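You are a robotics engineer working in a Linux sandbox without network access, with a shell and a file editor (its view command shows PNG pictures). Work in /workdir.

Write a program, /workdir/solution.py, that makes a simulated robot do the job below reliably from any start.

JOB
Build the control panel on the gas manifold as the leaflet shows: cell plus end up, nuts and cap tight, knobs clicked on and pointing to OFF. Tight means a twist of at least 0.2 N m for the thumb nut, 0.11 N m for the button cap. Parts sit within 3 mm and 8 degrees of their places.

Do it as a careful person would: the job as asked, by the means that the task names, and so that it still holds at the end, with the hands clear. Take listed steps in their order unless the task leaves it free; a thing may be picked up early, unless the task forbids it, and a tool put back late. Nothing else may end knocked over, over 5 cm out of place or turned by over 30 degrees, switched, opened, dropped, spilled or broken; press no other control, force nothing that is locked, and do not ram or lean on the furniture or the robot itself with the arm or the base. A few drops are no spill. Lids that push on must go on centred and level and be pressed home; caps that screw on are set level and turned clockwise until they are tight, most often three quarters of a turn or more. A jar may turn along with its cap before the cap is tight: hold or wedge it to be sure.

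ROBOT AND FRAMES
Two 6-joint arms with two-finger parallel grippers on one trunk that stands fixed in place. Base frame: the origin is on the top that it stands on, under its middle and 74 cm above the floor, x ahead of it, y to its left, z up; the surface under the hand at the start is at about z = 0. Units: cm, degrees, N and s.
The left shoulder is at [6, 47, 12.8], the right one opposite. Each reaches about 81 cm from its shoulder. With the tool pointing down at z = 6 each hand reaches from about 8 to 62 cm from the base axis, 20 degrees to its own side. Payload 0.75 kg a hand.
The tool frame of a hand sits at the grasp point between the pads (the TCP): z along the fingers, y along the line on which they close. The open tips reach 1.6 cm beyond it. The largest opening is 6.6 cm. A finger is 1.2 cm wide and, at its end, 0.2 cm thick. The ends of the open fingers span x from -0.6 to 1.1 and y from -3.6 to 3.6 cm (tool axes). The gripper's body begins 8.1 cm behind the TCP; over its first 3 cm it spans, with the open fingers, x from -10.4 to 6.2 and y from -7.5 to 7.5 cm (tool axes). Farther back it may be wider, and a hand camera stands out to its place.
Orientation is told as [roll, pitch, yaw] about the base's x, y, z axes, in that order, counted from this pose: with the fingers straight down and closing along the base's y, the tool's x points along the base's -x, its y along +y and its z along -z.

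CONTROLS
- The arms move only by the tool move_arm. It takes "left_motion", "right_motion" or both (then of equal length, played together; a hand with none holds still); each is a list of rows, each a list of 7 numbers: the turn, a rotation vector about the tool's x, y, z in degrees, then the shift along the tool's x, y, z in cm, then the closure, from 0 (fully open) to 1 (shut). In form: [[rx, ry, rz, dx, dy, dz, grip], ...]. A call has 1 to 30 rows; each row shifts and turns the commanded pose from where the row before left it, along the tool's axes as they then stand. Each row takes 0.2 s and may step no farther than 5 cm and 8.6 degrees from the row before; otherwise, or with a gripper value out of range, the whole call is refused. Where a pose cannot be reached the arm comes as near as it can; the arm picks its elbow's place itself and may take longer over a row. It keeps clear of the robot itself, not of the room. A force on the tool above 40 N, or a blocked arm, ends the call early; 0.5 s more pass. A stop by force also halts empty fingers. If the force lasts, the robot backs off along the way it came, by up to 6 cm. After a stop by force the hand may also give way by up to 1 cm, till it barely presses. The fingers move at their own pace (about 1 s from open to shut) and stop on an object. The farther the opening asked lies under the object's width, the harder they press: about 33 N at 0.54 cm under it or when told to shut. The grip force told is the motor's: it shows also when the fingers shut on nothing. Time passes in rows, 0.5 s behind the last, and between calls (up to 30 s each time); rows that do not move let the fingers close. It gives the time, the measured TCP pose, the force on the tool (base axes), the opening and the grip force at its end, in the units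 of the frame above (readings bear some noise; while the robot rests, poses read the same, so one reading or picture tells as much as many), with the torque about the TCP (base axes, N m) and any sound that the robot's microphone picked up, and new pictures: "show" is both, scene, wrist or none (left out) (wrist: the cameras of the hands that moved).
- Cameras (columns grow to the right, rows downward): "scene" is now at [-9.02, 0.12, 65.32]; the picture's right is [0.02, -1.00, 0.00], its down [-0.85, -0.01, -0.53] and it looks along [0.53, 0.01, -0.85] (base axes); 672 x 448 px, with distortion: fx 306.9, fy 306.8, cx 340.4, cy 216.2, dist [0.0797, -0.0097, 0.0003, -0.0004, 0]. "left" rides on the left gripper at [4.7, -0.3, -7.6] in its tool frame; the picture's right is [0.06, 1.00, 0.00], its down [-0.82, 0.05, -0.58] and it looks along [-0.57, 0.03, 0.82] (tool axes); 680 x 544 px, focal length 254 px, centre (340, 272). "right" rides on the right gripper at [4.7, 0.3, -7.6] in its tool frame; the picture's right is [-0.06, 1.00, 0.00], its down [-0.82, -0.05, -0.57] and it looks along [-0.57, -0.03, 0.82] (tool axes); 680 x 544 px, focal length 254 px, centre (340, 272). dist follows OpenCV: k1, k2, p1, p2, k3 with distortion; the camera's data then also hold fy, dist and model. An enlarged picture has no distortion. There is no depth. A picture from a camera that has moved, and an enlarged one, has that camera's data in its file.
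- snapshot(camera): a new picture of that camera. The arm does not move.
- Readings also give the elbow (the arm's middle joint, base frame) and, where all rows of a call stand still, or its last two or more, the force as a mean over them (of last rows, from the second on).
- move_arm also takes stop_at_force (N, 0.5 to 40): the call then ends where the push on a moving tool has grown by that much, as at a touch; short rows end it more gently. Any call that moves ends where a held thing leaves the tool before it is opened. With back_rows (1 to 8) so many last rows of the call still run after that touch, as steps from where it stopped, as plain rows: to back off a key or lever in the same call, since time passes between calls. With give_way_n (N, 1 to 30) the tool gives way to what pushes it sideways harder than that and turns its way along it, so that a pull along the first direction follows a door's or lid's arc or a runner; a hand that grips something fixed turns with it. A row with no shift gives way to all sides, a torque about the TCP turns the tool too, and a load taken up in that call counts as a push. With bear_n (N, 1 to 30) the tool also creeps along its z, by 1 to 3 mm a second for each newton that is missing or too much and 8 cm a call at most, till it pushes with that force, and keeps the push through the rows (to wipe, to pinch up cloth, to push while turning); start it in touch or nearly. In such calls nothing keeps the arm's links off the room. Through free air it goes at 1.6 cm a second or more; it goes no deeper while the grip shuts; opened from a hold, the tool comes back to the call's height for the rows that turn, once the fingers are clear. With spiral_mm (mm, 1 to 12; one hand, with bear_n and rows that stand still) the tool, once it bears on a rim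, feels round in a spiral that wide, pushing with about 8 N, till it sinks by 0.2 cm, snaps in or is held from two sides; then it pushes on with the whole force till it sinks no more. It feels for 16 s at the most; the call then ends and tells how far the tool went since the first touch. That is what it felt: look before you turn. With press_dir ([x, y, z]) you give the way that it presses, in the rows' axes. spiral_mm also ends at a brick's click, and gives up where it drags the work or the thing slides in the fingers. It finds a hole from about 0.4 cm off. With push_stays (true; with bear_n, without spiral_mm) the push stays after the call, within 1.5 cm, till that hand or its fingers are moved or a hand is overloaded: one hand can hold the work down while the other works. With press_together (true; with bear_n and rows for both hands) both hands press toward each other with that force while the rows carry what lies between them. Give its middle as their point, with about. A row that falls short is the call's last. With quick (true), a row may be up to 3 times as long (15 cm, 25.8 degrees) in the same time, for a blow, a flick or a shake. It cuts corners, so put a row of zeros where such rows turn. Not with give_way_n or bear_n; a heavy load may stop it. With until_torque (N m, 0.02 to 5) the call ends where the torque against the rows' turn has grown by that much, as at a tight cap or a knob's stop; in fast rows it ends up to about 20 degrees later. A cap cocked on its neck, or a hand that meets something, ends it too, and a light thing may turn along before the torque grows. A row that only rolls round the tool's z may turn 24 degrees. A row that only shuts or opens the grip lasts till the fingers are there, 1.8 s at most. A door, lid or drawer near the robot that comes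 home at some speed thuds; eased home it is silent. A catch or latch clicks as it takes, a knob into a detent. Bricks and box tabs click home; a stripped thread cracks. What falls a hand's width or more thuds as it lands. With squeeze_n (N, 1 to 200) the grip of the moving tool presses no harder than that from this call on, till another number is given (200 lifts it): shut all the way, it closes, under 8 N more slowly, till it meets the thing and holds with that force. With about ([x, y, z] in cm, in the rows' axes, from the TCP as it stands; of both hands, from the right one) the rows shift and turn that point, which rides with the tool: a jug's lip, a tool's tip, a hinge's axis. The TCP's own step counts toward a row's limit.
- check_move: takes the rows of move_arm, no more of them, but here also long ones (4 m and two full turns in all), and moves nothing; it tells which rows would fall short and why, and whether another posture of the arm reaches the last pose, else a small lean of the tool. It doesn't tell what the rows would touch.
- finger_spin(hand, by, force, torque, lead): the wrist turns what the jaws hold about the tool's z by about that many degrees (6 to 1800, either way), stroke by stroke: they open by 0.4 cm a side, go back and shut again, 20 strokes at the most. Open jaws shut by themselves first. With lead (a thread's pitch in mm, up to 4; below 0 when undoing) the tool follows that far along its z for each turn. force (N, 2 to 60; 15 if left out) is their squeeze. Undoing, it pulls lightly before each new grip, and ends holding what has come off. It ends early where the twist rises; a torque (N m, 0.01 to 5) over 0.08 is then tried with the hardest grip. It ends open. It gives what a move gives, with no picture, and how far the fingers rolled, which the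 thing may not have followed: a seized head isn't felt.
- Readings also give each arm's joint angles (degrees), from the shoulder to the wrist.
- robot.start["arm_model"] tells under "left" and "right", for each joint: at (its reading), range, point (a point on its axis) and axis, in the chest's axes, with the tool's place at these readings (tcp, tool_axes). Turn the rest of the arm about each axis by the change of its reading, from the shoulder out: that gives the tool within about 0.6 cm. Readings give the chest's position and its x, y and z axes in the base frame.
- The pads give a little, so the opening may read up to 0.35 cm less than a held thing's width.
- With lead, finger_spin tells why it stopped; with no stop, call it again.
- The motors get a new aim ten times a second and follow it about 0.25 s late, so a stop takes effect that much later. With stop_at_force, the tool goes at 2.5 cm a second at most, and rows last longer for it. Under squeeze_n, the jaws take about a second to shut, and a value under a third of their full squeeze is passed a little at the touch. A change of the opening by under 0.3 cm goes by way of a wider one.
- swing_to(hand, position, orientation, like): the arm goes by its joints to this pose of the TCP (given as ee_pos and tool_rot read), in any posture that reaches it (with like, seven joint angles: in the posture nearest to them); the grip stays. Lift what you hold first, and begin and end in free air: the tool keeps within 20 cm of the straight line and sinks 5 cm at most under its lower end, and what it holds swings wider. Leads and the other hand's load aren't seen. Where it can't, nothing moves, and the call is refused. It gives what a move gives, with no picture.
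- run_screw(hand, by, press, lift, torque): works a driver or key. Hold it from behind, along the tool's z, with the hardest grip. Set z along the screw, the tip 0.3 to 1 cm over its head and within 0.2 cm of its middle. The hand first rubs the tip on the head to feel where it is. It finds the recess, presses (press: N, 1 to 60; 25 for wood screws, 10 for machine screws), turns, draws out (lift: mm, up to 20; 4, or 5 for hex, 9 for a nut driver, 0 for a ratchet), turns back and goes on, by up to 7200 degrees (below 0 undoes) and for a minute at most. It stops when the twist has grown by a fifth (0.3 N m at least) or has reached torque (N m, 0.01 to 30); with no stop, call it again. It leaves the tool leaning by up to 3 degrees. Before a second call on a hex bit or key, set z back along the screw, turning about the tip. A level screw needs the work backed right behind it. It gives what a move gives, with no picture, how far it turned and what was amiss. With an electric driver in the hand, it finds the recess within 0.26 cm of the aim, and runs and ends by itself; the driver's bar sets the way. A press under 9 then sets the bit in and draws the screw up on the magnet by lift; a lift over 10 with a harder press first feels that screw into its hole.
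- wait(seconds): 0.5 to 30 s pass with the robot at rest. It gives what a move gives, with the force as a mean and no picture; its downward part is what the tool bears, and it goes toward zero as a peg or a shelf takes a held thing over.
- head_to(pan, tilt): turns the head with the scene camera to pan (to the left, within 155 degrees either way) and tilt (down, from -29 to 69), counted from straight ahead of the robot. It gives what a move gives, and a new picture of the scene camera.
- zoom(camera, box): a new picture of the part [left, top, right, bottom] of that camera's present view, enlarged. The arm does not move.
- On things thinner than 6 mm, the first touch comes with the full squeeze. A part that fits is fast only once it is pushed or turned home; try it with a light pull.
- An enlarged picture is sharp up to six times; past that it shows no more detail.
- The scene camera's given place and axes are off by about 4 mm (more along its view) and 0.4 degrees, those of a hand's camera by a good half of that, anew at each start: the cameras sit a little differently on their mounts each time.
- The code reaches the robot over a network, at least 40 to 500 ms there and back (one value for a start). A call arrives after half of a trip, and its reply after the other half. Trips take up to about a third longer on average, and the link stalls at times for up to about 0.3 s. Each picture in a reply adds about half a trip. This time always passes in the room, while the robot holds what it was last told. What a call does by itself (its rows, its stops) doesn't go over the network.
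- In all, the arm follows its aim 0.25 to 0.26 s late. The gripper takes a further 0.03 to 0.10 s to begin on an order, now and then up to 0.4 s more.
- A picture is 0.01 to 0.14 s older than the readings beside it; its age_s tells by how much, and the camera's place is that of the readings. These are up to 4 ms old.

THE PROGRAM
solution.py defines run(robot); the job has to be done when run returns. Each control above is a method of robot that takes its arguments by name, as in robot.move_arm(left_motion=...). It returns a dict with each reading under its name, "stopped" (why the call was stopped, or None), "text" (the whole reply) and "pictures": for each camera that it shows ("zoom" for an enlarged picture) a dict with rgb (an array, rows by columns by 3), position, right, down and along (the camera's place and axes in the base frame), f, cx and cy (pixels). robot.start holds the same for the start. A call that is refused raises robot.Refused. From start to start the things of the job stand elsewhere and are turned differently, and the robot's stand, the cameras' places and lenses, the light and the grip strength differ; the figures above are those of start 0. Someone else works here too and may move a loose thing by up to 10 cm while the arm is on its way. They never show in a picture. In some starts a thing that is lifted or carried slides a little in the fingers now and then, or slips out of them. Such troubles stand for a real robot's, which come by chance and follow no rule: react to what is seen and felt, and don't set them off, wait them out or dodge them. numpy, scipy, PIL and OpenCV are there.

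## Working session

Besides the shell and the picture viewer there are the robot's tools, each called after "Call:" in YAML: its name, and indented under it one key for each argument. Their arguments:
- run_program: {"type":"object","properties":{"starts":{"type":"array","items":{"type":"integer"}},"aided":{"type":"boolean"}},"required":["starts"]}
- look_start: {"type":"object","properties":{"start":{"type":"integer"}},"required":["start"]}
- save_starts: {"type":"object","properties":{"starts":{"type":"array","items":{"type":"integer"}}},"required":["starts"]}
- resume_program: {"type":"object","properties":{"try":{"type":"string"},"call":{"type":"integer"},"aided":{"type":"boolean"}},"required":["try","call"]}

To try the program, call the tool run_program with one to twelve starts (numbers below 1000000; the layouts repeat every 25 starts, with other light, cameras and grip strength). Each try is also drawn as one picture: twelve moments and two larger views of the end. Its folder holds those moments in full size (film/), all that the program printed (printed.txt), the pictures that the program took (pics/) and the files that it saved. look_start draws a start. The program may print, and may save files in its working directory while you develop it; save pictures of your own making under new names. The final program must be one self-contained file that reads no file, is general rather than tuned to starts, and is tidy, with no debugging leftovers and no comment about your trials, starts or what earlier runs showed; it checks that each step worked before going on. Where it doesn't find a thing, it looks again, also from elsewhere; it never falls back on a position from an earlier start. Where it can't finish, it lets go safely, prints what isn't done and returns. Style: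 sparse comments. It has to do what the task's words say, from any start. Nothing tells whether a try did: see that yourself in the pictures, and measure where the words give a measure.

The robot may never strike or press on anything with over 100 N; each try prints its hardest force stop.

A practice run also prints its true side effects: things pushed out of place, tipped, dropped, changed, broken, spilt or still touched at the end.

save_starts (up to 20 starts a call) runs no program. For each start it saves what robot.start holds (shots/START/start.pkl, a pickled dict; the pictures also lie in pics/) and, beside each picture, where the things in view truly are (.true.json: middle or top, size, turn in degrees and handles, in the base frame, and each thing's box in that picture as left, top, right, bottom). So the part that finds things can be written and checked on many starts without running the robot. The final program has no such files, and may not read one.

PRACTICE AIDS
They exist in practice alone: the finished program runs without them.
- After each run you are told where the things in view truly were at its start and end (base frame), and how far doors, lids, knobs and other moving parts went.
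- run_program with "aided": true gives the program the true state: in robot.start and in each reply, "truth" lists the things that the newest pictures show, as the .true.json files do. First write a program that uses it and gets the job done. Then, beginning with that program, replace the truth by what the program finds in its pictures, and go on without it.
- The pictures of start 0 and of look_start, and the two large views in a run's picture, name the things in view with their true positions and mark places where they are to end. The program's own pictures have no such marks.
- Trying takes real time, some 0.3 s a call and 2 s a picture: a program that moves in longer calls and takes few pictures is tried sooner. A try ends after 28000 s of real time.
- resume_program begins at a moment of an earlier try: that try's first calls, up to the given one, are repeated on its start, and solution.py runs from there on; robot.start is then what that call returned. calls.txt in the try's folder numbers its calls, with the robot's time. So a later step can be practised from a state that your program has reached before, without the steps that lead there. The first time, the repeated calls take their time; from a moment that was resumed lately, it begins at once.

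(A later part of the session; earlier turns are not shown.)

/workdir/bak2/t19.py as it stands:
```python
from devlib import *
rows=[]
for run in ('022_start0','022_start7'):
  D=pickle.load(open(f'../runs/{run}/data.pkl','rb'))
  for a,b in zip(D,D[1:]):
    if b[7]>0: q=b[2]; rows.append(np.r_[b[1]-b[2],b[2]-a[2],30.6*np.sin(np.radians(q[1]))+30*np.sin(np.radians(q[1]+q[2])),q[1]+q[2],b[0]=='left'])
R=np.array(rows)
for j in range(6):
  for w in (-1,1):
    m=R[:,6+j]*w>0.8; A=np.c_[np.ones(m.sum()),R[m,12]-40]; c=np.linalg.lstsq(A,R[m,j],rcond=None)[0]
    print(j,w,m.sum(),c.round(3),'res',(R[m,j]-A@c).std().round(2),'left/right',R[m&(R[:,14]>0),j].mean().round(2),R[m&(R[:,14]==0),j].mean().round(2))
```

```bash
cd /workdir/dev && cat p90_bench.py
```

```text
# ---------------------------------------------------------------- the bench

FURNITURE = ((LEAFLET, (15.5, 2), (5, 8, 9)), (CARTON, (24, -44), (6, 8, 12)),
             (BOARD, (-8.3, -30.7), (5, 5, 6)), (BLOCK, (10, -27.5), (5, 5, 6)))
CALIBRATION_LOOKS = ((12, 0, 10), (14, -50, 0), (10, 45, 20), (6, 90, 25), (12, 90, 0), (14, 135, 0), (12, 180, 10))
COUNTS = {VALVE: 4, FASCIA: 1, NUT: 2, RING: 4, KNOB: 4, CELL: 1, CAP: 1}
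IN_HAND = [0.25, 0.05, 0.2, 1.5, 5, 4]


class Bench:
    """What stands where, and the ways to look at it, take it and put it down."""

    def __init__(self, robot):
        self.robot = robot
        self.arms = [Arm(robot, 'left'), Arm(robot, 'right')]
        self.first = robot.start['pictures']['scene']
        self.mat = mat_colour(self.first)
        self.scene_error, self.manifold = np.eye(4), np.eye(4)
        self.furniture, self.loose, self.fitted, self.misjudged, self.vain_hunts = [], [], [], [], []
        self.ground, self.taken_from, self.last_spot = Terrain([(STAND, np.eye(4))]), None, None

    def assembly(self):
        return Shape(MANIFOLD, *[(thing.kind.shape, thing.T) for thing in self.fitted])

    def terrain(self, without=None):
        items = [(thing.kind.shape, thing.T) for thing in self.loose if thing is not without]
        return Terrain(items + [(thing.kind.shape, self.manifold @ thing.T) for thing in self.fitted], self.ground)

    def lacking(self, kind):
        return COUNTS[kind] - sum(thing.kind is kind for thing in self.loose + self.fitted)

    def travel(self, arm, goal, speed=18.0):
        """Goes up, across and down, as low as is safe."""
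        if not arm.aim_known:
            arm.set_aim()
        terrain, start = self.terrain(), arm.tool
        points = finger_points(round(max(arm.width, OPEN * (1 - arm.closure)), 1))
        if arm.load:
            points = np.r_[points, apply(arm.load.T, arm.load.kind.shape.cloud(0.6))]
        lowest = min(apply(T, points)[:, 2].min() - T[2, 3] for T in (start, goal))
        levels = max(start[2, 3], goal[2, 3], 6 - lowest) + np.array([0, 1, 2, 3.5, 5, 7, 10, -4, -8, -12, 14, 19])
        for (above, margin), level, via in itertools.product(((2.5, 0.8), (1.5, 0.8), (1, 0.2)), levels, (False, True)):
            ends = [start, *[pose((24, SHOULDER_Y[arm.side] / 2, 0), goal[:3, :3])] * via, goal]
            way = [arm.raised(T, max(0, level - T[2, 3])) for T in ends]
            if not all(arm.reaches(T) for T in way[1:]):
                continue
            poses = np.array([forward(arm.side, q) for A, B in zip(way, way[1:]) for q in arm.straight(A, B, 0.8)])
            if terrain.room(poses, points, above).min() >= margin and terrain.room(poses, PALM.cloud(2.0), above).min() > margin:
                first, last = (arm.raised(T, np.clip(level - T[2, 3], 0, 4)) for T in (start, goal))
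                bends = [[T] * int(norm(T[:2, 3] - U[:2, 3]) > 0.2) for T, U in ((first, way[0]), (last, way[-1]))]
                return arm.move(*bends[0], *way, *bends[1], goal, speed=speed)
        raise Trouble('there is no free way')

    def park(self, arm):
        goal = pose((27, SHOULDER_Y[arm.side], 24), tool_axes(0))
        if norm(arm.tool[:3, 3] - goal[:3, 3]) > 3:
            self.travel(arm, goal)

    def use(self, arm):
        for other in self.arms:
            if other is not arm:
                self.park(other)
        return arm

    # ------------------------------------------------------------ looking

    def scene_view(self, around=None, size=0.0):
        """A picture from the head, enlarged to about `size` cm around a point if one is given."""
        if around is None:
            picture = self.robot.snapshot(camera='scene')['pictures']['scene']
        else:
            picture = enlarge(self.robot, 'scene', self.first, apply(inv(camera_of(self.first)), around), size)
        view = View(picture, self.scene_error @ camera_of(picture))
        view.mat = self.mat
        return view

    def scene_tiles(self):
        for arm in self.arms:
            self.park(arm)
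        tiles = [self.scene_view((x, y, 0), size) for x, size in ((50, 48), (18, 40)) for y in (29, -29)]
        for view in tiles:
            view.add_cover([(STAND, np.eye(4)), (self.assembly(), self.manifold)] + self.furniture)
        return tiles

    def hand_view(self, arm, around=None, size=0.0, without=None, panel=True):
        view = arm.shoot(around, size)
        view.add_cover([(thing.kind.shape, thing.T) for thing in self.loose if thing is not without]
                       + self.furniture + [(self.assembly(), self.manifold)] * panel)
        return view

    def overviews(self, point):
        yield self.scene_view()
        yield self.scene_view(point, 50)
        for arm, yaw in zip(self.arms, (-45, 45)):
            self.travel(self.use(arm), arm.looking_at(point, yaw, 15, 34))
            yield arm.shoot()

    def set_up(self):
        """Finds the manifold and the furniture, and calibrates both arms on the manifold."""
        for arm in self.arms:
            self.park(arm)
        whole, middle = self.scene_view(), flat_pose(36, 0)
        fits = (find_fixed(view, MANIFOLD, middle, (14, 14, 12)) for view in self.overviews(middle[:3, 3]))
        guess = next((fit.T for fit in fits if fit.share > 0.7), None)
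        if guess is None:
            raise Trouble('the manifold is not to be seen')
        self.furniture = [(shape, find_fixed(whole, shape, guess @ flat_pose(*near), spans).T) for shape, near, spans in FURNITURE]
        self.ground = Terrain([(STAND, np.eye(4)), (MANIFOLD, guess), (WALL, guess)] + self.furniture)
        calibration = Calibration(self.arms, guess)
        for arm, s in zip(self.arms, (1, -1)):
            fingers_seen = False
            for y, yaw, lean in CALIBRATION_LOOKS:
                if not fingers_seen:
                    fingers_seen = calibration.see_fingers(arm, arm.shoot(apply(arm.tool, Z), 8))
                point = apply(calibration.manifold, (0, s * y, 3))
                goal = arm.looking_at(point, -s * yaw, lean, 22)
                if arm.reaches(goal, 3):
                    self.travel(self.use(arm), goal)
                    calibration.see_manifold(arm, arm.shoot(point, 30), MANIFOLD)
            self.note('calibrated', None, None, arm.side, fingers_seen, calibration.count(arm), arm.offsets)
            if calibration.count(arm) < 3:
                raise Trouble(f'the {arm.side} arm could not be calibrated')
        self.manifold = calibration.manifold
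        self.scene_error = self.manifold @ inv(find_fixed(whole, MANIFOLD, self.manifold, (2, 2, 3)).T)
        self.furniture = [(shape, self.scene_error @ T) for shape, T in self.furniture]
        self.ground = Terrain([(STAND, np.eye(4)), (MANIFOLD, self.manifold), (WALL, self.manifold)] + self.furniture)

    def survey(self):
        """Finds the loose parts from the head; those that it misses stay where they were last seen."""
        tiles, before = self.scene_tiles(), self.loose
        self.loose = [thing for thing in before if thing.studied]
        if self.lacking(FASCIA):
            self.admit([find_fascia(self.scene_view(), tiles)], 1.1)
        for view in tiles:
            view.add_cover([(thing.kind.shape, thing.T) for thing in self.loose])
        parts = find_parts(tiles, [kind for kind in COUNTS if kind is not FASCIA])
        self.admit([thing for thing in parts if self.ground.height[self.ground.cells(thing.middle)] < 0.5], 1.1)
        self.admit([Thing(thing.kind, thing.T, 1.0) for thing in before], 0)

    def admit(self, things, least):
        for thing in things:
            others = self.loose + [other for other in self.misjudged if other.kind is thing.kind]
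            if thing.score > least and self.lacking(thing.kind) > 0 and all(norm(thing.middle - other.middle) > 2 for other in others):
                self.loose.append(thing)

    def look_round(self, point, distance, count):
        """Brings a hand in turn to poses that look at the point from well apart, and yields its arm."""
        terrain, assembly = self.terrain(), self.assembly()
        near = apply(inv(self.manifold), grid(pose(point + Z), [1, 1, 1, 0, 0, 0], [1] * 6)[:, :3, 3])
        options = []
        for arm in self.arms:
            goals = np.array([arm.looking_at(point, yaw, lean, d) for yaw in range(0, 360, 20)
                              for lean in (0, 12, 24) for d in (distance, distance + 5)])
            eyes = (goals @ arm.mount)[:, :3, 3]
            free = (terrain.room(goals, finger_points(OPEN), 2) > 1) & (terrain.room(goals, PALM.cloud(2.0), 2.5) > 1)
            hidden = np.array([assembly.hides(near, eye).mean() for eye in apply(inv(self.manifold), eyes)])
            costs = np.where(free, strain(arm.side, goals) + 8 * hidden + 0.2 * norm(eyes - point, axis=1), np.inf)
            options.append((np.isfinite(costs).sum(), arm, goals, costs, unit(eyes - point)))
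        _, arm, goals, costs, sights = max(options, key=lambda option: option[0])
        for _ in range(count):
            best = costs.argmin()
            if np.isfinite(costs[best]):
                arm.closure = 0.0
                self.travel(self.use(arm), goals[best])
                yield arm
                costs += 8 * np.exp(-(norm(sights - sights[best], axis=1) / 0.6) ** 2)

    def locate(self, kind, point):
        """Studies a spot from several sides, and gives the part that lies there, if any."""
        size = 2 * kind.radius + 11
        views = [self.hand_view(arm, point, size) for arm in self.look_round(point, max(20, size / 1.7), 3)]
        if not views:
            return None
        places = [self.manifold @ T for step in STEPS if step.kind is kind for T in step.places]
        thing = find_anyhow(views, kind, point, [T for T in places if norm((T[:3, 3] - point)[:2]) < 4.5])
        for view in views:
            self.note('locate', view, [(kind.shape, thing.T)], kind.name, round(thing.score, 2), thing.middle, thing.T[2, :3], round(thing.floor, 2))
        known = [other.middle for other in self.loose] + [apply(self.manifold, other.middle) for other in self.fitted if other.kind is kind]
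        if thing.score < 1.1 or any(norm(thing.middle - middle) < 0.9 for middle in known):
            return None
        self.loose.append(thing)
        return thing

    def leads(self, kind):
        """Spots where a lost part may lie, the likeliest first."""
        terrain = self.terrain()

        def spots(view):
            return [terrain.hit(view.eye, view.ray(uv)) for uv in patches(view, kind)] if kind is not FASCIA else []

        def spots_near(point):
            return [spot for arm in self.look_round(np.array(point), 27, 1) for spot in spots(self.hand_view(arm))]

        if self.last_spot is not None:
            yield from sorted(spots_near(self.last_spot), key=lambda spot: norm(spot - self.last_spot))[:2]
            yield self.last_spot
        for view in self.scene_tiles():
            view.add_cover([(thing.kind.shape, thing.T) for thing in self.loose])
            yield from spots(view)
        for side in (1, -1):
            for x, y in ((45, 10), (25, 10), (25, 32), (50, 30), (45, 52)):
                yield from spots_near((x, side * y, 0.0))
        yield from apply(self.manifold, [(0, y, 4) for y in np.linspace(-17, 17, 6)])

    def hunt(self, kind):
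        tried = []
        for spot in self.leads(kind):
            if all(norm(spot[:2] - other[:2]) > 3 for other in tried):
                tried.append(spot)
                if self.locate(kind, spot) and self.lacking(kind) <= 0:
                    return
        self.misjudged.clear()
        self.vain_hunts.append(kind)

    def look_again(self, arm, thing, afresh=False):
        """Corrects a loose part's pose and tells whether it is there; afresh, it may rest in any way near its place."""
        kind, span = thing.kind, 1.5 if afresh else 0.4
        view = self.hand_view(arm, thing.middle, 2 * (kind.radius + span) + 2, thing)
        guesses = [thing.T]
        if afresh and kind is FASCIA:
            guesses += [thing.T @ flat_pose(0, y, 0, yaw) for y in range(-9, 10, 3) for yaw in (0, 180)]
        elif afresh and not thing.studied:
            guesses += resting_poses(kind, *thing.middle[:2])
        found = identify(view, kind, guesses, span, [1, 1, 0.3, 0.01, 0.01, 10])
        self.note('look', view, [(kind.shape, found.T)], kind.name, round(found.score, 2), gap(found.T, thing.T))
        if found.score + 0.2 * (not found.upright) < (1.2 if afresh and not thing.studied else 0.95):
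            return False
        if not (kind.turns and (kind is not KNOB or found.upright)) and angle_between(thing.T[:3, 2], found.T[:3, 2]) < 30:
            found.T[:3, :3] = swing(thing.T[:3, 2], found.T[:3, 2]) @ thing.T[:3, :3]
        thing.T = found.T
        return True

    def look_in_hand(self, arm, needed=True):
        """Corrects the held part's pose in the tool's frame."""
        load, kind = arm.load, arm.load.kind
        view = arm.shoot(apply(arm.tool, load.middle), 2 * kind.radius + 5)
        view.add_cover([(self.assembly(), self.manifold)])
        view = view.seen_from(view.tool)
        fit = settle(view, kind, load.T, IN_HAND, 0.35)
        if fit.share < 0.75:
            pads = pose(1.2 * Z)
            tilted = [pads @ pose(R=turn(a * Y)) @ inv(pads) @ load.T for a in np.linspace(-1, 1, 19) * min(72, 120 / kind.radius)]
            starts = [search(view, kind.shape, grid(T, [1, 0, 1, 0, 0, 0], [0.1] * 6), 8, kind.radius / 12)[0] for T in tilted]
            fit = max([fit] + [settle(view, kind, T, IN_HAND, 0.25) for T in starts],
                      key=lambda f: f.share + agreement(view, kind, f.T) + 0.08 * (f is fit))
        self.note('hand', view, [(kind.shape, fit.T)], round(fit.share, 2), gap(fit.T, load.T), arm.width)
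        if fit.share > 0.5:
            load.T = fit.T
        elif needed:
            raise Trouble(f'the {kind.name} does not sit well in the hand')

    # ------------------------------------------------------------ taking and putting down

    def give_up_on(self, thing, reason):
        self.loose.remove(thing)
        self.misjudged.append(thing)
        self.last_spot = thing.middle
        raise Trouble(reason)

    def grip(self, arm, thing, grasp):
        """Takes hold of the part. Gives False if it lies otherwise than was planned for."""
        planned, name = thing.T @ grasp.T, thing.kind.name
        arm.closure = 1 - grasp.opening / OPEN
        self.travel(arm, arm.raised(planned, 6.5))
        if not self.look_again(arm, thing, afresh=True):
            self.give_up_on(thing, f'the {name} is not where it was')
        change = gap(thing.T @ grasp.T, planned)
        if norm(change[:3]) > 1.2 or norm(change[3:]) > 12:
            return False
        arm.move(arm.raised(thing.T @ grasp.T, 5), arm.raised(thing.T @ grasp.T, 2.2), speed=8, stop_at_force=16)
        if not self.look_again(arm, thing):
            self.give_up_on(thing, f'the {name} is not where it was')
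        goal = thing.T @ grasp.T
        arm.move(goal, speed=4, stop_at_force=14)
        arm.trim(goal, 1.3 * Z)
        for _ in range(6):
            if arm.miss(goal, 1.3 * Z)[2] < -0.2 and arm.force[2] < 6:
                arm.creep(-0.15 * Z, arm.miss(goal, 1.3 * Z), 1.3 * Z)
        arm.set_width(0)
        self.note('grip', None, None, inv(goal)[:3, :3] @ arm.miss(goal, 1.3 * Z)[:3], arm.width, arm.reply[arm.side + '_gripper_force'], arm.force)
        if not arm.holds(grasp):
            self.give_up_on(thing, f'the grip missed the {name}')
        held = inv(arm.tool) @ thing.T
        arm.load = Thing(thing.kind, shifted(held, -apply(held @ grasp.T, 1.2 * Z)[1] * Y))
        arm.grasp, self.taken_from = grasp, thing
        self.loose.remove(thing)
        return True

    def costs_for_load(self, arm, poses, lean_cost):
        """What it costs the hand to bring the held part to each of the poses."""
        grasp, terrain = arm.grasp, self.terrain()
        slid = gap(arm.load.T, inv(grasp.T))
        if norm(slid[:3]) > 0.6 or norm(slid[3:]) > 7:
            grasp = Grasp(inv(arm.load.T), grasp.width)
        return np.array([grasp_costs(terrain, T, [grasp], lean_cost)[self.arms.index(arm), 0] for T in poses])

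    def lower(self, arm, place, steer_to, floor, force):
        """Lowers the held part in steps till it bears or is `floor` over the place."""
        for _ in range(40):
            miss = gap(place, arm.tool @ arm.load.T)
            if -miss[2] < floor or arm.force[2] > force:
                break
            steer = 0.7 * miss * (1, 1, 0, 0, 0, 1) * (-miss[2] > steer_to and arm.force[2] < 3)
            arm.creep(-0.25 * Z, steer, arm.load.T[:3, 3])
        self.note('lowered', None, None, -miss, arm.force, _)

    def let_go(self, arm):
        arm.relax()
        arm.set_width(arm.grasp.opening)
        arm.load = None
        arm.move(arm.raised(arm.tool, 4), speed=6)

    def set_down(self, arm, stop=None):
        """Puts the held part on the table: at the stop, or else where that is easiest."""
        load, taken = arm.load, self.taken_from
        if stop is None or not np.isfinite(self.costs_for_load(arm, [stop], 0.5)[0]):
            stops = [taken.T] * int(taken.floor < 0.6 or load.kind is FASCIA)
            stops += table_poses(self.terrain(), taken, STOPS) if load.kind is not FASCIA else []
            ways = np.array([norm(T[:2, 3] - arm.tool[:2, 3]) for T in stops])
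            stop = stops[(self.costs_for_load(arm, stops, 0.5) + 0.03 * ways).argmin()]
        self.travel(arm, arm.raised(stop @ inv(load.T), 1.5), speed=14)
        self.look_in_hand(arm, needed=False)
        goal = shifted(stop @ inv(load.T), 0.7 * Z)
        arm.move(goal, speed=4)
        arm.trim(goal, load.T[:3, 3], side=0.4, height=0.4, tilt=1.0, spin=3)
        self.lower(arm, stop, np.inf, -0.9, 4.5)
        thing = Thing(load.kind, pose((*(arm.tool @ load.T)[:2, 3], stop[2, 3]), stop[:3, :3]), 9)
        self.loose.append(thing)
        self.let_go(arm)
        if not self.look_again(arm, thing, afresh=True):
            self.give_up_on(thing, f'the {load.kind.name} did not stay where it was put')

    def free_hand(self, arm):
        """Puts down what the hand still holds, and lifts it clear."""
        if arm.load and arm.holds(arm.grasp):
            try:
                arm.move(arm.raised(arm.tool, 2), speed=5)
                self.set_down(arm)
            except (Trouble, self.robot.Refused) as trouble:
                self.note('TROUBLE setting down', None, None, trouble)
                if arm.load:
                    self.touch_down(arm)
        arm.load = None
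        arm.set_width(min(OPEN, arm.width + 1.2))
        arm.follow(arm.path([arm.raised(arm.tool, 4)], 5))

    def touch_down(self, arm):
        """Lowers the held part onto whatever is under it."""
        height = Thing(arm.load.kind, arm.tool @ arm.load.T).floor
        arm.follow(arm.path([shifted(arm.tool, -height * Z)], 2.5), stop_at_force=10)
```

```bash
cd /workdir/dev && cat p95_job.py; cat dbg.py; cat mk.sh
```

```text
# ---------------------------------------------------------------- the job

TRIES_PER_PART = 9


class Job(Bench):
    def __init__(self, robot):
        super().__init__(robot)
        self.tries, self.random, self.finished = 0, np.random.default_rng(0), None

    def open_places(self, step):
        return [T for T in step.places
                if not any(thing.kind is step.kind and norm(thing.T[:3, 3] - T[:3, 3]) < 1 for thing in self.fitted)]

    def sites(self, step):
        """The step's open places, turned in all the ways that the part may sit."""
        return np.array([T @ flat_pose(0, 0, 0, yaw) for T in self.open_places(step)
                         for yaw in range(0, 1 if step.kind.turns else 360, 30)])

    def goals(self, step):
        return shifted(self.manifold, max(0, step.floor) * Z) @ self.sites(step)

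    def site_under(self, step, T, height):
        """The open place that a part at T sits on, at most so high over it, or None."""
        for site in self.open_places(step):
            local = inv(self.manifold @ site) @ T
            tilt = norm(turn_of(local)) if step.kind.turns else angle_between(local[:3, 2], Z)
            if norm(local[:2, 3]) < 0.3 and local[2, 3] < height and tilt < 8:
                return site
        return None

    def boxed_in(self, thing):
        """Whether the finished panel would leave no good way to take the part."""
        x, y, _ = np.abs(apply(inv(self.manifold), thing.middle))
        if thing.kind is FASCIA or thing.score >= 9 or x > 11 or y > 29:
            return False
        return grasp_costs(self.finished, thing.T, grasps_for(thing, False), 0.5).min() > 4

    def next_leg(self, step):
        """The part to move next and the way: first any that would get boxed in, last any that hems in the one needed."""
        boxed = [thing for thing in self.loose if self.boxed_in(thing)]
        needed = sorted((thing for thing in self.loose if thing.kind is step.kind), key=lambda thing: -thing.score)
        hemming = [thing for thing in self.loose if any(0 < norm(thing.middle - other.middle) < 7 for other in needed)]
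        for thing in sorted(boxed, key=lambda thing: thing.kind is not step.kind) + needed + hemming:
            own = next(other for other in STEPS if other.kind is thing.kind)
            direct = own is step and (thing.upright or thing.kind is not KNOB)
            if self.open_places(own) and (direct or thing.kind is not FASCIA):
                leg = plan(self.terrain(thing), thing, self.goals(own), own.lean_cost,
                           lambda shape: self.random.uniform(0, 0.3 * min(self.tries, 6), shape), direct)
                if leg:
                    return thing, leg
        for thing in needed:
            if not thing.studied:
                self.give_up_on(thing, f'the {step.kind.name} cannot be taken as it seems to lie')
        raise Trouble(f'no {step.kind.name} ' + ('can be taken' if needed else 'is in sight'))

    def sight_site(self, arm, site, kind, T):
        """A view of a place on the manifold, with a part at T in or over it, and the fit of that place."""
        guess = self.manifold @ site
        view = self.hand_view(arm, apply(guess, Z), max(12, 3 * kind.radius), panel=False)
        cover, view.cover = view.cover, view.cover + [(kind.shape, T)]
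        shape, scale = Shape((self.assembly(), inv(site))), view.scale_at(guess[:3, 3])
        start = search(view, shape, grid(guess, [0.35, 0.35, 0, 0, 0, 0], [0.05] * 6), 3, 0.15)[0]
        fit = refine([view], shape, start, [0.2, 0.2, 0.1, 0.3, 0.3, 0.4], max(3, 0.12 * scale), 0.12, guess)
        self.note('site', view, [(shape, fit.T)], round(fit.share, 2), gap(fit.T, guess))
        view.cover = cover + [(shape, fit.T)]
        return view, fit

    def line_up(self, arm, step, site):
        """Brings the held part close over its place, and gives the place as seen."""
        load = arm.load
        tool = self.manifold @ site @ inv(load.T)
        aside = -8 * self.manifold[:3, 0] if load.kind is FASCIA else -(load.kind.radius + 0.8) * unit(tool[:3, 0] * (1, 1, 0))
        clear = self.assembly().cloud(0.6)[:, 2].max() + 2.2 - site[2, 3]
        self.travel(arm, arm.raised(shifted(tool, aside), clear), speed=14)
        self.look_in_hand(arm)
        _, seen = self.sight_site(arm, site, load.kind, arm.tool @ load.T)
        if seen.share < 0.4:
            raise Trouble('the manifold does not look as it should')
        goal = arm.raised(seen.T @ inv(load.T), clear)
        arm.move(goal, speed=5)
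        arm.trim(goal, load.T[:3, 3], side=0.3, height=1.2, tilt=3, spin=0.6 if load.kind is FASCIA else 3)
        arm.move(shifted(seen.T @ inv(load.T), step.hover * Z), speed=4)
        self.look_in_hand(arm)
        goal = shifted(seen.T @ inv(load.T), step.hover * Z)
        self.note('hover', None, None, arm.miss(goal, load.T[:3, 3]), arm.force)
        arm.trim(goal, load.T[:3, 3], side=0.1, height=0.45, spin=0.2 if load.kind is FASCIA else 1.0)
        return seen.T

    def height_over(self, arm, seen):
        self.look_in_hand(arm, needed=False)
        return gap(arm.tool @ arm.load.T, seen)[2]

    def press_home(self, arm, step, seen):
        """Lowers the held part into its place, and tells whether it went in."""
        arm.heard.clear()
        self.lower(arm, seen, step.entry, step.floor, step.push)
        if not arm.clicked and self.height_over(arm, seen) > step.home:
            arm.feel_for_hole(step.push, 3)
            self.lower(arm, seen, np.inf, step.floor, step.push)
        if step.kind is KNOB and not arm.clicked:
            self.lower(arm, seen, np.inf, step.floor, 19)
        self.note('inserted', None, None, step.kind.name, gap(arm.tool @ arm.load.T, seen), arm.heard)
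        pressed = self.height_over(arm, seen)
        arm.relax()
        self.note('relaxed', None, None, round(pressed, 2), gap(arm.tool @ arm.load.T, seen), arm.force)
        return arm.clicked or max(pressed, gap(arm.tool @ arm.load.T, seen)[2] - 0.5) < step.home

    def insert(self, arm, step):
        """Puts the held part into the open place that suits the hand best; gives that place, and the same as seen."""
        costs = self.costs_for_load(arm, self.goals(step), min(step.lean_cost, 10))
        if step.thread:
            costs += arm.joints_for(self.goals(step) @ inv(arm.load.T))[:, 5] / 150
        if not np.isfinite(costs.min()):
            raise Trouble(f'the {step.kind.name} has slid in the hand')
        site = self.sites(step)[costs.argmin()]
        for _ in range(3):
            seen = self.line_up(arm, step, site)
            if step.thread and angle_between(arm.load.T[:3, 2], -Z) > 6:
                raise Trouble(f'the {step.kind.name} has slid in the hand')
            if self.press_home(arm, step, seen):
                return site, seen
            arm.move(arm.raised(arm.tool, step.hover + 0.3 - gap(arm.tool @ arm.load.T, seen)[2]), speed=3)
        raise Trouble(f'the {step.kind.name} does not go in')

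    def tighten(self, arm, step, seen):
        """Screws the held part down stroke by stroke, and tightens it with the hardest grip."""
        torque, strokes = step.thread
        arm.load = None
        for stroke in range(2 * strokes):
            resists = arm.roll(150 - arm.aim[5], 15, until_torque=0.12) or arm.twist > 0.16 or stroke >= strokes
            self.note('stroke', None, None, stroke, round(arm.q[5]), round(arm.twist, 2), bool(resists), apply(arm.tool, Z) - seen[:3, 3], arm.width)
            arm.set_width(arm.grasp.width + 0.9)
            arm.roll((-60 if resists else -150) - arm.aim[5], 23)
            upright = swing(arm.tool[:3, 2], -seen[:3, 2]) @ arm.tool[:3, :3]
            arm.trim(pose(apply(seen, (arm.grasp.T[2, 3] + 0.2) * Z), upright), Z, side=0.1, tilt=1.5, spin=10)
            arm.set_width(0, 200 if resists else 15)
            if not arm.holds(arm.grasp):
                break
            if resists and self.wrench(arm, torque):
                return
        raise Trouble(f'the {step.kind.name} does not get tight')

    def wrench(self, arm, torque):
        """Turns on in small steps, and tells whether the twist was borne; the wrist's friction shows in the readings."""
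        borne, last = 0.0, 0.0
        for angle in range(0, 75, 3):
            arm.roll(3, 4)
            borne, last = max(borne, min(last, arm.twist)), arm.twist
            if borne > torque + 0.22 or angle > 20 and borne < 0.12:
                break
        self.note('wrench', None, None, angle + 3, round(borne, 2), arm.heard)
        return borne > torque + 0.13

    def seen_in_place(self, arm, kind, site):
        view, seen = self.sight_site(arm, site, kind, self.manifold @ site)
        fits = [settle(view, kind, shifted(seen.T, h * Z), [0.1, 0.1, 0.4, 1, 1, 5 * kind.turns], 0.25) for h in (0, 0.4)]
        fit = max(fits, key=lambda f: f.share)
        miss = gap(fit.T, seen.T)
        self.note('fitted', view, [(kind.shape, fit.T)], kind.name, round(fit.share, 2), miss)
        return fit.share > 0.55 and norm(miss[:2]) < 0.3 and miss[2] < (0.7 if arm.clicked or kind in (NUT, CAP) else 0.4) and norm(miss[3:]) < 7

    def check_fitted(self, arm, step, site):
        """Makes sure that the part sits in its place: from where the hand is, or else from other sides."""
        self.last_spot = apply(self.manifold @ site, step.kind.middle)
        arms = itertools.chain([arm], self.look_round(self.last_spot, max(17, 1.2 * step.kind.radius), 2))
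        if not any(self.seen_in_place(arm, step.kind, site) for arm in arms):
            raise Trouble(f'the {step.kind.name} is not in its place')
        self.fitted.append(Thing(step.kind, site))

    def advance(self, step):
        """Takes a part one leg on its way."""
        self.last_spot = None
        for thing in self.loose if step.kind is not KNOB and not step.thread else ():
            site = self.site_under(step, thing.T, 0.3) if thing.kind is step.kind else None
            if site is not None:
                self.loose.remove(thing)
                return self.fitted.append(Thing(step.kind, site))
        thing, leg = self.next_leg(step)
        arm = self.use(self.arms[leg.hand])
        self.note('PLAN', None, None, thing.kind.name, arm.side, thing.middle, round(thing.T[2, 2], 1), '->', None if leg.stop is None else (leg.stop[:3, 3], round(leg.stop[2, 2], 1)), 'cost %.1f' % leg.cost, 'width', leg.grasp.width, 'lean %.0f' % angle_between((thing.T @ leg.grasp.T)[:3, 2], -Z))
        thing.score += 1
        if not self.grip(arm, thing, leg.grasp):
            return
        site = self.site_under(step, thing.T, step.entry - 0.3) if thing.kind is step.kind else None
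        if site is not None:
            seen = pose((*thing.T[:2, 3], site[2, 3]), swing(thing.T[:3, 2], Z) @ thing.T[:3, :3])
            self.press_home(arm, step, seen)
        else:
            arm.move(arm.raised(arm.tool, 2.0), speed=6)
            self.look_in_hand(arm)
            if leg.stop is not None:
                return self.set_down(arm, leg.stop)
            site, seen = self.insert(arm, step)
        if step.thread:
            self.tighten(arm, step, seen)
        self.let_go(arm)
        self.check_fitted(arm, step, site)

    def get_ready(self):
        """Frees the hands and takes stock."""
        self.withdraw()
        if self.finished is None:
            self.set_up()
            parts = [(step.kind.shape, self.manifold @ T) for step in STEPS for T in step.places]
            self.finished = Terrain(parts, self.ground)
        self.survey()
        for kind in COUNTS:
            if self.lacking(kind) > 0 and self.vain_hunts.count(kind) < 3:
                self.hunt(kind)

    def withdraw(self):
        for arm in sorted(self.arms, key=lambda arm: abs(arm.tool[1, 3] - SHOULDER_Y[arm.side]), reverse=True):
            if arm.load or arm.tool[2, 3] < 20:
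                self.last_spot = self.terrain().hit(apply(arm.tool, (0, 0, -8)), -Z) if self.last_spot is None else self.last_spot
                self.free_hand(arm)
            self.park(arm)

    def build(self, ready=False):
        for step in STEPS:
            self.tries = 0
            while left := len(self.open_places(step)):
                if self.tries >= TRIES_PER_PART + 2 * (step is STEPS[0]):
                    return
                try:
                    if not ready:
                        self.get_ready()
                    ready = True
                    self.advance(step)
                except (Trouble, self.robot.Refused) as trouble:
                    print(f'Setback: {trouble}.')
                    self.note('TROUBLE', None, None, trouble)
                    ready = False
                self.tries = self.tries + 1 if len(self.open_places(step)) == left else 0

    def finish(self):
        for _ in range(3):
            try:
                self.withdraw()
                break
            except (Trouble, self.robot.Refused) as trouble:
                print(f'Setback while withdrawing: {trouble}.')
        left = [f'{len(self.open_places(step))} x {step.kind.name}' for step in STEPS if self.open_places(step)]
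        print('Not fitted: ' + ', '.join(left) + '.' if left else 'The panel is built.')


def run(robot):
    job = Job(robot)
    job.build()
    job.finish()

import pickle, time, traceback
from PIL import Image, ImageDraw
np.set_printoptions(precision=2, suppress=True, linewidth=220)
LOG=open('log.txt','w'); COUNT=[0]
def log(*a): print(*a,file=LOG,flush=True)
def save(name,obj): pickle.dump(obj,open(name+'.pkl','wb'))
def lite(view):
    v=copy.copy(view); v.maps={}; d=dict(v.__dict__); d.pop('tones'); d['cover']=[]; return d
def note(self,tag,view,items,*a):
    t=max(arm.reply['t'] for arm in self.arms)
    if view is None: return log('%6.1f    '%t,tag,*a)
    COUNT[0]+=1; log('%6.1f #%03d'%(t,COUNT[0]),tag,*a)
    im=view.rgb.copy()
    for (shape,T),col in zip(items,itertools.cycle([(0,255,255),(255,0,255),(255,255,0)])):
        P,D,w=view.edges(shape,T,min(.3,4/view.scale_at(T[:3,3])))
        for u in view.project(apply(T,P)).round().astype(int): im[u[1],u[0]]=col
    Image.fromarray(im[::-1,::-1] if hasattr(view,'q') else im).save('n%03d.jpg'%COUNT[0],quality=92)
    if KEEP: save('n%03d'%COUNT[0],(tag,lite(view),[T for s,T in items]))
Bench.note=note; KEEP=True
KINDS=[VALVE,NUT,RING,KNOB,CELL,CAP,FASCIA]
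class Spy:
    def __init__(s,r): s.r=r; s.n=0; s.start=r.start; s.Refused=r.Refused; s.talk=False
    def __getattr__(s,k):
        f=getattr(s.r,k)
        def g(**a):
            s.n+=1; rep=f(**a)
            extra={x:y for x,y in rep.items() if y is not None and x not in('text','pictures','t','truth') and not x.startswith(('left_','right_','chest','head')) and 'joints allow' not in x and not x.startswith('stopped in') and 'stops so far' not in x}
            if k not in('zoom','snapshot') and (s.talk or extra or 'bear_n' in a) and 'until_torque' not in a:
                log('       call',s.n,k,{x:y for x,y in a.items() if 'motion' not in x and x not in('press_dir','hand','about','position','orientation','like')},str(extra)[:260])
            return rep
        return g
def checkpoint(B,name):
    th=lambda t:t and (KINDS.index(t.kind),t.T,t.score,t.studied)
    save('ck_'+name,dict(n=B.robot.n,start=START[0],arms=[{k:(th(v) if k=='load' else v and (v.T,v.width) if k=='grasp' else v) for k,v in a.__dict__.items() if k not in('robot','reply')} for a in B.arms],mis=[th(t) for t in B.misjudged],spot=B.last_spot,err=B.scene_error,M=B.manifold,furn=[T for s,T in B.furniture],loose=[th(t) for t in B.loose],fitted=[th(t) for t in B.fitted]))
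    log('ck',name)
START=[None]
def begin(robot,cls,src=None):
    spy=Spy(robot)
    if src is None:
        START[0]=dict(robot.start); return cls(spy)
    c=pickle.load(open('/workdir/runs/'+src+'.pkl','rb')); START[0]=spy.start=c['start']; spy.n=c['n']; B=cls(spy); th=lambda t:t and Thing(KINDS[t[0]],*t[1:])
    for a,d in zip(B.arms,c['arms']): a.__dict__.update(d); a.load=th(d['load']); a.grasp=d.get('grasp') and Grasp(*d['grasp']); a.take(robot.start)
    B.misjudged=[th(t) for t in c.get('mis',[])]; B.last_spot=c.get('spot'); B.scene_error,B.manifold=c['err'],c['M']; B.furniture=[(f[0],T) for f,T in zip(FURNITURE,c['furn'])]; B.loose=[th(t) for t in c['loose']]; B.fitted=[th(t) for t in c['fitted']]
    B.ground=Terrain([(STAND,np.eye(4)),(MANIFOLD,B.manifold),(WALL,B.manifold)]+B.furniture)
    B.finished=Terrain([(s.kind.shape,B.manifold@T) for s in STEPS for T in s.places],B.ground); return B

def listing(B): log('   LOOSE',[(t.kind.name.split()[-1],*t.middle.round().astype(int)[:2].tolist(),round(float(t.score),1))+((round(float(t.T[2,2]),1),) if t.T[2,2]<.9 else ()) for t in B.loose])
_survey=Bench.survey
def survey(B):
    _survey(B); listing(B)
    if B.tries: B.note('scene',B.scene_view((38,0,0),75),[(t.kind.shape,t.T) for t in B.loose])
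Bench.survey=survey
_advance=Job.advance
def advance(B,step):
    checkpoint(B,str(B.robot.n)); _advance(B,step)
Job.advance=advance
def drive(robot,src=None,ready=True):
    B=begin(robot,Job,src)
    try:
        B.build(ready=ready and src is not None); B.finish(); log('END',[t.kind.name for t in B.loose])
    except Exception as e:
        log('FAILED',traceback.format_exc()[-900:]); print('FAILED',e)
    B.note('end',B.scene_view(B.manifold[:3,3]+4*Z,32),[])
#!/bin/sh
# usage: mk.sh extra files...
cd /workdir/dev; cat p[0-9]*.py "$@" > ../solution.py; python3 -m py_compile ../solution.py; date
```

```bash
cd /workdir/dev && cat p1_geom.py p5_kin.py; cat ed.py show.sh tr.sh
```

```text
"""Builds the burner panel: valves, fascia, thumb nuts, dial rings, knobs, cell and button cap.

Lengths are in cm, angles in degrees, poses are 4 x 4 matrices.
"""
import copy
import functools
import itertools

import cv2
import numpy as np
from scipy import ndimage
from scipy.optimize import least_squares
from scipy.spatial import ConvexHull
from scipy.spatial.transform import Rotation

# ---------------------------------------------------------------- geometry

X, Y, Z = np.eye(3)
DOWN = np.diag([-1.0, 1.0, -1.0])
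inv = np.linalg.inv
norm = np.linalg.norm


def unit(v):
    return v / np.maximum(norm(v, axis=-1, keepdims=True), 1e-9)


def wrap(angle):
    return (angle + 180) % 360 - 180


def turn(vector):
    return Rotation.from_rotvec(vector, degrees=True).as_matrix()


def turn_of(R):
    return Rotation.from_matrix(R[:3, :3]).as_rotvec(degrees=True)


def pose(p=(0, 0, 0), R=None):
    T = np.eye(4)
    T[:3, 3] = p
    if R is not None:
        T[:3, :3] = R
    return T


def flat_pose(x, y, z=0.0, yaw=0.0):
    return pose((x, y, z), turn(yaw * Z))


def shifted(T, d):
    return pose(d) @ T


def nudged(T, v):
    """T shifted by v[:3] and turned about its own origin by v[3:], both in the outer axes."""
    return pose(T[:3, 3] + v[:3], turn(v[3:]) @ T[:3, :3])


def gap(A, B):
    """The nudge that takes B to A."""
    return np.r_[A[:3, 3] - B[:3, 3], turn_of(A[:3, :3] @ B[:3, :3].T)]


def apply(T, P):
    return np.asarray(P, float) @ T[:3, :3].T + T[:3, 3]


def apply_each(poses, P):
    return P @ poses[:, :3, :3].transpose(0, 2, 1) + poses[:, None, :3, 3]


def heading(v):
    return float(np.degrees(np.arctan2(v[1], v[0])))


def angle_between(a, b):
    return float(np.degrees(np.arccos(np.clip(unit(a) @ unit(b), -1, 1))))


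def swing(a, b):
    """The shortest rotation that takes direction a to b."""
    return turn(unit(np.cross(a, b)) * angle_between(a, b))


def tool_axes(yaw, lean=0.0):
    """Fingers down, camera looking along yaw; lean swings the fingertips forward."""
    return turn(yaw * Z) @ turn(-lean * Y) @ DOWN


# ---------------------------------------------------------------- kinematics
# Joints: waist, shoulder, elbow, forearm roll, wrist pitch, wrist roll.

SHOULDER_Y = {'left': 47.0, 'right': -47.0}
UPPER_ARM, FOREARM, HAND = 30.594, 30.0, 19.97
JOINT_AXES = (Z, Y, Y, Z, Y, Z)
LINKS = (0, UPPER_ARM, 0, FOREARM, 0, HAND)
LOWER = np.array([-170, -80, 7, -100, 14, -168])
UPPER = np.array([170, 79, 160, 100, 123, 168])


def shoulder(side):
    return np.array([6.0, SHOULDER_Y[side], 12.8])


def joint_frames(side, q):
    """The frame after each joint, then the tool's."""
    frames, T = [], pose(shoulder(side))
    for axis, c, s, length in zip(JOINT_AXES, np.cos(np.radians(q)), np.sin(np.radians(q)), LINKS):
        R = [[c, -s, 0], [s, c, 0], [0, 0, 1]] if axis[2] else [[c, 0, s], [0, 1, 0], [-s, 0, c]]
        frames.append(T @ pose(R=R))
        T = frames[-1] @ pose(length * Z)
    return frames + [T]


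def forward(side, q):
    return joint_frames(side, q)[-1]


def inverse(side, T):
    """Joint angles, elbow up, for one pose or many; the elbow reads zero where a pose is out of reach."""
    w = T[..., :3, 3] - HAND * T[..., :3, 2] - shoulder(side)
    d = norm(w, axis=-1)
    bend = np.pi - np.arccos(np.clip((UPPER_ARM ** 2 + FOREARM ** 2 - d * d) / (2 * UPPER_ARM * FOREARM), -1, 1))
    lift = np.arccos(w[..., 2] / d) - np.arctan2(FOREARM * np.sin(bend), UPPER_ARM + FOREARM * np.cos(bend))
    waist = np.arctan2(w[..., 1], w[..., 0])
    cw, sw, cp, sp = np.cos(waist), np.sin(waist), np.cos(lift + bend), np.sin(lift + bend)
    rows = [cw * cp, sw * cp, -sp, -sw, cw, 0 * d, cw * sp, sw * sp, cp]
    W = np.stack(rows, -1).reshape(T[..., :3, :3].shape) @ T[..., :3, :3]
    angles = [waist, lift, bend, np.arctan2(W[..., 1, 2], W[..., 0, 2]),
              np.arccos(np.clip(W[..., 2, 2], -1, 1)), np.arctan2(W[..., 2, 1], -W[..., 2, 0])]
    return np.degrees(np.stack(angles, -1))


def jacobian(side, q):
    """The tool's shift (cm) and turn (radians) for a radian at each joint."""
    frames = joint_frames(side, q)
    axes = np.array([F[:3, :3] @ a for F, a in zip(frames, JOINT_AXES)])
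    arms = frames[-1][:3, 3] - np.array([F[:3, 3] for F in frames[:-1]])
    return np.c_[np.cross(axes, arms), axes].T


def read_pose(reply, side):
    R = Rotation.from_euler('xyz', reply[side + '_tool_rot'], degrees=True).as_matrix() @ DOWN
    return pose(reply[side + '_ee_pos'], R)


def sub(path, old, new, count=1):
    s=open(path).read()
    assert s.count(old)>=1, ('missing', path, old[:70])
    assert count!=1 or s.count(old)==1, ('many', path, old[:70])
    open(path,'w').write(s.replace(old,new))
def between(path, a, b, new):
    s=open(path).read(); i=s.index(a); j=s.index(b,i) if b else len(s)
    open(path,'w').write(s[:i]+new+s[j:])
#!/bin/bash
# show.sh run_start from to [width]
awk -v a=$2 -v b=$3 '{t=$1+0; if(t>0) on=(t>=a && t<=b); if(on) print}' /workdir/runs/$1/log.txt | grep -v -E "^ck|stops so far': [^,]*(, the hardest at [0-9]* N')?}$" | awk '!/locate/ || !s[$1]++' | cut -c1-${4:-165}
#!/bin/bash
# tr.sh run_start [before] [width]: the lines before each trouble
grep -v -E "^ck|LOOSE|#[0-9]+ scene" /workdir/runs/$1/log.txt | awk '!/locate/ || !s[$1]++' | grep -B${2:-3} TROUBLE | cut -c1-${3:-150}
```

```bash
cd /workdir/dev && cat t21.py t19.py t9.py; cd ../runs; ls | tail -30; grep -n -B12 -A3 pop 023_start6/log.txt | cut -c1-220 | head -90
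```

```text
import re,sys,numpy as np
np.set_printoptions(precision=2,suppress=True,linewidth=200)
import glob
def vec(s): return np.array([float(x) for x in s.split()])
allr=[]
for d in sorted(glob.glob('../runs/%s_start*'%sys.argv[1])):
    H={'left':[],'right':[]}; R={'left':[],'right':[]}
    for l in open(d+'/log.txt'):
        if ' PLAN ' in l: side='left' if ' left ' in l else 'right'; kind=l.split()[2]
        m=re.search(r'hover \[(.*?)\]',l)
        if m: H[side].append(vec(m[1])[:3])
        m=re.search(r'relaxed (\S+) \[(.*?)\] \[(.*?)\]',l)
        if m: R[side].append(vec(m[2])[2]-float(m[1])); allr.append((kind,float(m[1]),vec(m[2])[2],vec(m[3])[2]))
    print(d[-7:],*[ '%s hover z %s xy %.2f rise %s'%(s[0],np.percentile(np.array(H[s])[:,2],[0,50,100]),np.median(np.linalg.norm(np.array(H[s])[:,:2],axis=1)),np.percentile(R[s],[0,50,100])) for s in H if H[s] and R[s]])
for k in sorted({r[0] for r in allr}):
    a=np.array([r[1:] for r in allr if r[0]==k]); print(k,len(a),'pressed',np.percentile(a[:,0],[0,10,50,90,100]),'rise',np.percentile(a[:,1]-a[:,0],[0,10,50,90,100]),'fz',np.percentile(a[:,2],[0,50,100]))
from t9 import *
import re
run='023_start16'; cks=sorted(int(re.findall(r'ck_(\d+)',f)[0]) for f in glob.glob(f'../runs/{run}/ck_*')); B=load(run+'/ck_%d'%cks[-1])
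th=[t for t in B.loose if t.kind is VALVE][0]; print(th.T,[ (T[:2,3],heading(T[:,0])) for s,T in B.furniture],B.manifold[:2,3])
terrain=B.terrain(th); G=grasps_for(th,True); tools=th.T@np.array([g.T for g in G]); lean=np.degrees(np.arccos(-tools[:,2,2]))
for i,g in enumerate(G):
    if lean[i]<65 and g.width>1 and abs(tools[i,2,1])<.6:
        q=inverse('right',tools[i])
        if (q>LOWER).all() and (q<UPPER).all():
            print(g.width,'lean %.0f toward %.0f'%(lean[i],heading(tools[i,:3,2])),'cam',round(heading(tools[i,:3,0])),q.round(),strain('right',tools[i]).round(1),terrain.room(tools[i][None],finger_points(g.opening),.15),terrain.room(tools[i][None],PALM.cloud(2.),.5))
print('spindle')
for i,g in enumerate(G):
    if lean[i]<58 and g.width==0.7 and abs(tools[i,2,1])<.6:
        s=strain('right',tools[i])
        if np.isfinite(s):
            a,b=terrain.room(tools[i][None],finger_points(g.opening),.15),terrain.room(tools[i][None],PALM.cloud(2.),.5)
            if a[0]>0 or b[0]>0: print('lean %.0f toward %.0f'%(lean[i],heading(tools[i,:3,2])),'cam',round(heading(tools[i,:3,0])),inverse('right',tools[i]).round(),s.round(1),a,b)
from devlib import *
exec(open('dbg.py').read().replace("open('log.txt','w')","sys.stdout").replace('KEEP=True','KEEP=False'))
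class Fake:
    Refused=Exception
    def __init__(s,start): s.start=start
def load(src):
    c=pickle.load(open('/workdir/runs/'+src+'.pkl','rb')); B=begin(Fake(c['start']),Job,src)
    for a,d in zip(B.arms,c['arms']): a.q=d['q']; a.width=d['width']
    return B
if __name__=='__main__':
    B=load('018_start11/ck_105'); arm=B.arms[1]; print(arm.tool[:3,3],arm.q)
    th=[t for t in B.loose if t.kind is VALVE and abs(t.middle[1]+10.6)<1][0]; step=STEPS[0]
    leg=plan(B.terrain(th),th,B.manifold@np.array(B.open_places(step)),1.5,lambda s:np.zeros(s))
    goal=arm.raised(th.T@leg.grasp.T,6.5); print(goal,arm.joints_for(goal),arm.joints_for(th.T@leg.grasp.T))
    for h in(0,2,4,8): T=arm.raised(goal,h); print(h,arm.joints_for(T),B.terrain().room(T[None],finger_points(3.7),1),B.terrain().room(T[None],PALM.cloud(2.),1.5))
020_start0
020_start1
020_start10
020_start11
020_start2
020_start3
020_start4
020_start5
020_start6
020_start7
020_start8
020_start9
021_start11
021_start3
021_start6
022_start0
022_start7
023_start1
023_start12
023_start13
023_start14
023_start15
023_start16
023_start17
023_start18
023_start19
023_start6
023_start7
023_start9
024_start1
234- 997.3 #122 look knob 1.67 [-0.01 -0.02 -0.02  0.   -0.   -0.05]
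235-1005.4     grip [-0.   -0.06  0.1 ] 3.41 25.8 [1.5 0.  0.4]
236-1006.9 #123 hand 0.89 [-0.03  0.02 -0.07 -0.52 -1.55 -0.37] 3.41
237-1011.0 #124 hand 0.91 [-0.    0.    0.01 -0.1   0.19 -0.28] 3.41
238-1011.0 #125 site 0.61 [-0.03 -0.09  0.05  0.11  0.03 -0.01]
239-1015.4 #126 hand 0.87 [ 0.   -0.   -0.01  0.11 -0.05  0.23] 3.41
240-1015.4     hover [ 0.01  0.16 -0.3   0.04 -0.09  0.18] [ 0.9 -0.7  0.7]
241-       call 659 move_arm {} {'heard': 'snap'}
242-1032.3     lowered [ 0.06  0.07 -0.01  0.04 -0.29  0.27] [-1.2  0.8 12.5] 11
243-1032.3     inserted knob [ 0.06  0.07 -0.01  0.04 -0.29  0.27] ['snap']
244-1032.3 #127 hand 0.88 [ 0.03  0.05 -0.05 -1.28  0.3  -0.47] 3.41
245-1033.8     relaxed 0.04 [ 0.    0.17  0.08  1.52 -0.17  0.69] [-1.6  1.1 -9.8]
246:       call 663 move_arm {} {'heard': 'pop'}
247-1037.9 #128 site 0.7 [-0.04 -0.02 -0.02  0.08 -0.49  0.01]
248-1037.9 #129 fitted knob 0.81 [-0.06  0.04  0.5   0.92  0.02  0.09]
249-ck 666
--
251-1042.1 #130 look knob 1.77 [-0.14 -0.16 -0.03  0.   -0.   -1.8 ]
252-1045.8 #131 look knob 1.7 [-0.01 -0.05 -0.01  0.   -0.   -0.  ]
253-1056.3     grip [-0.21  0.08 -0.03] 3.42 26.7 [-0.1 -0.7  0.6]
254-1057.8 #132 hand 0.9 [-0.02  0.02 -0.06 -0.59 -1.38 -0.92] 3.42
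255-1063.1 #133 hand 0.91 [-0.01  0.    0.02 -0.22  0.53 -0.67] 3.42
256-1063.1 #134 site 0.68 [-0.02 -0.02  0.1  -0.   -0.01  0.05]
257-1067.9 #135 hand 0.89 [ 0.   -0.   -0.01  0.06 -0.23  0.09] 3.42
258-1067.9     hover [ 0.01  0.08 -0.26  0.14  0.18  0.14] [ 0.3 -0.2  1. ]
259-       call 697 move_arm {} {'heard': 'snap'}
260-1081.6     lowered [ 0.05  0.02 -0.   -0.01 -0.03  0.47] [-2.9  1.9 13.9] 12
261-1081.6     inserted knob [ 0.05  0.02 -0.   -0.01 -0.03  0.47] ['snap']
262-1081.6 #136 hand 0.79 [ 0.18  0.01 -0.11  0.23  4.27  0.13] 3.42
263:       call 700 move_arm {} {'heard': 'pop'}
264-1083.0     relaxed 0.11 [-0.09  0.05  0.46  1.04  4.32  0.21] [-0.8  2.5 -1.6]
265-1087.2 #137 site 0.66 [ 0.07 -0.05 -0.04 -0.01  0.2   0.04]
266-1087.2 #138 fitted knob 0.84 [-0.15 -0.04  0.4  -1.32  2.06 -0.22]
--
269-1093.0 #139 look knob 1.74 [ 0.11 -0.24  0.03 -0.    0.   -0.31]
270-1096.6 #140 look knob 1.63 [-0.04  0.   -0.   -0.    0.    0.11]
271-1104.9     grip [ 0.   -0.01 -0.06] 3.46 26.0 [0.2 0.3 0.1]
272-1106.5 #141 hand 0.92 [ 0.07  0.01 -0.09 -0.13 -2.43 -0.24] 3.46
273-1113.2 #142 hand 0.92 [-0.02  0.01  0.03  0.16  0.15  0.47] 3.45
274-1113.2 #143 site 0.75 [ 0.02  0.01  0.14 -0.04  0.03  0.05]
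275-1118.1 #144 hand 0.89 [ 0.01 -0.   -0.    0.07  0.25  0.07] 3.45
276-1118.1     hover [-0.03  0.29 -0.65  0.15 -0.3  -0.09] [ 2.5 -4.1  0.5]
277-       call 733 move_arm {} {'heard': 'snap'}
278-1132.0     lowered [ 0.03 -0.03 -0.03 -0.39 -0.41  0.03] [-0.6 -0.6 15.4] 9
279-1132.0     inserted knob [ 0.03 -0.03 -0.03 -0.39 -0.41  0.03] ['snap']
280-1132.0 #145 hand 0.82 [ 0.04 -0.02 -0.06  0.43  0.89  0.67] 3.45
281:       call 736 move_arm {} {'heard': 'pop'}
282-1133.4     relaxed 0.03 [ 0.05 -0.15  0.65 -0.77  0.41 -0.61] [-1.   2.5 -2. ]
283-1137.6 #146 site 0.75 [ 0.05  0.06  0.11 -0.05 -0.28  0.03]
284-1137.6 #147 fitted knob 0.23 [-0.06 -0.01  0.09 -0.6  -1.23  0.27]
```

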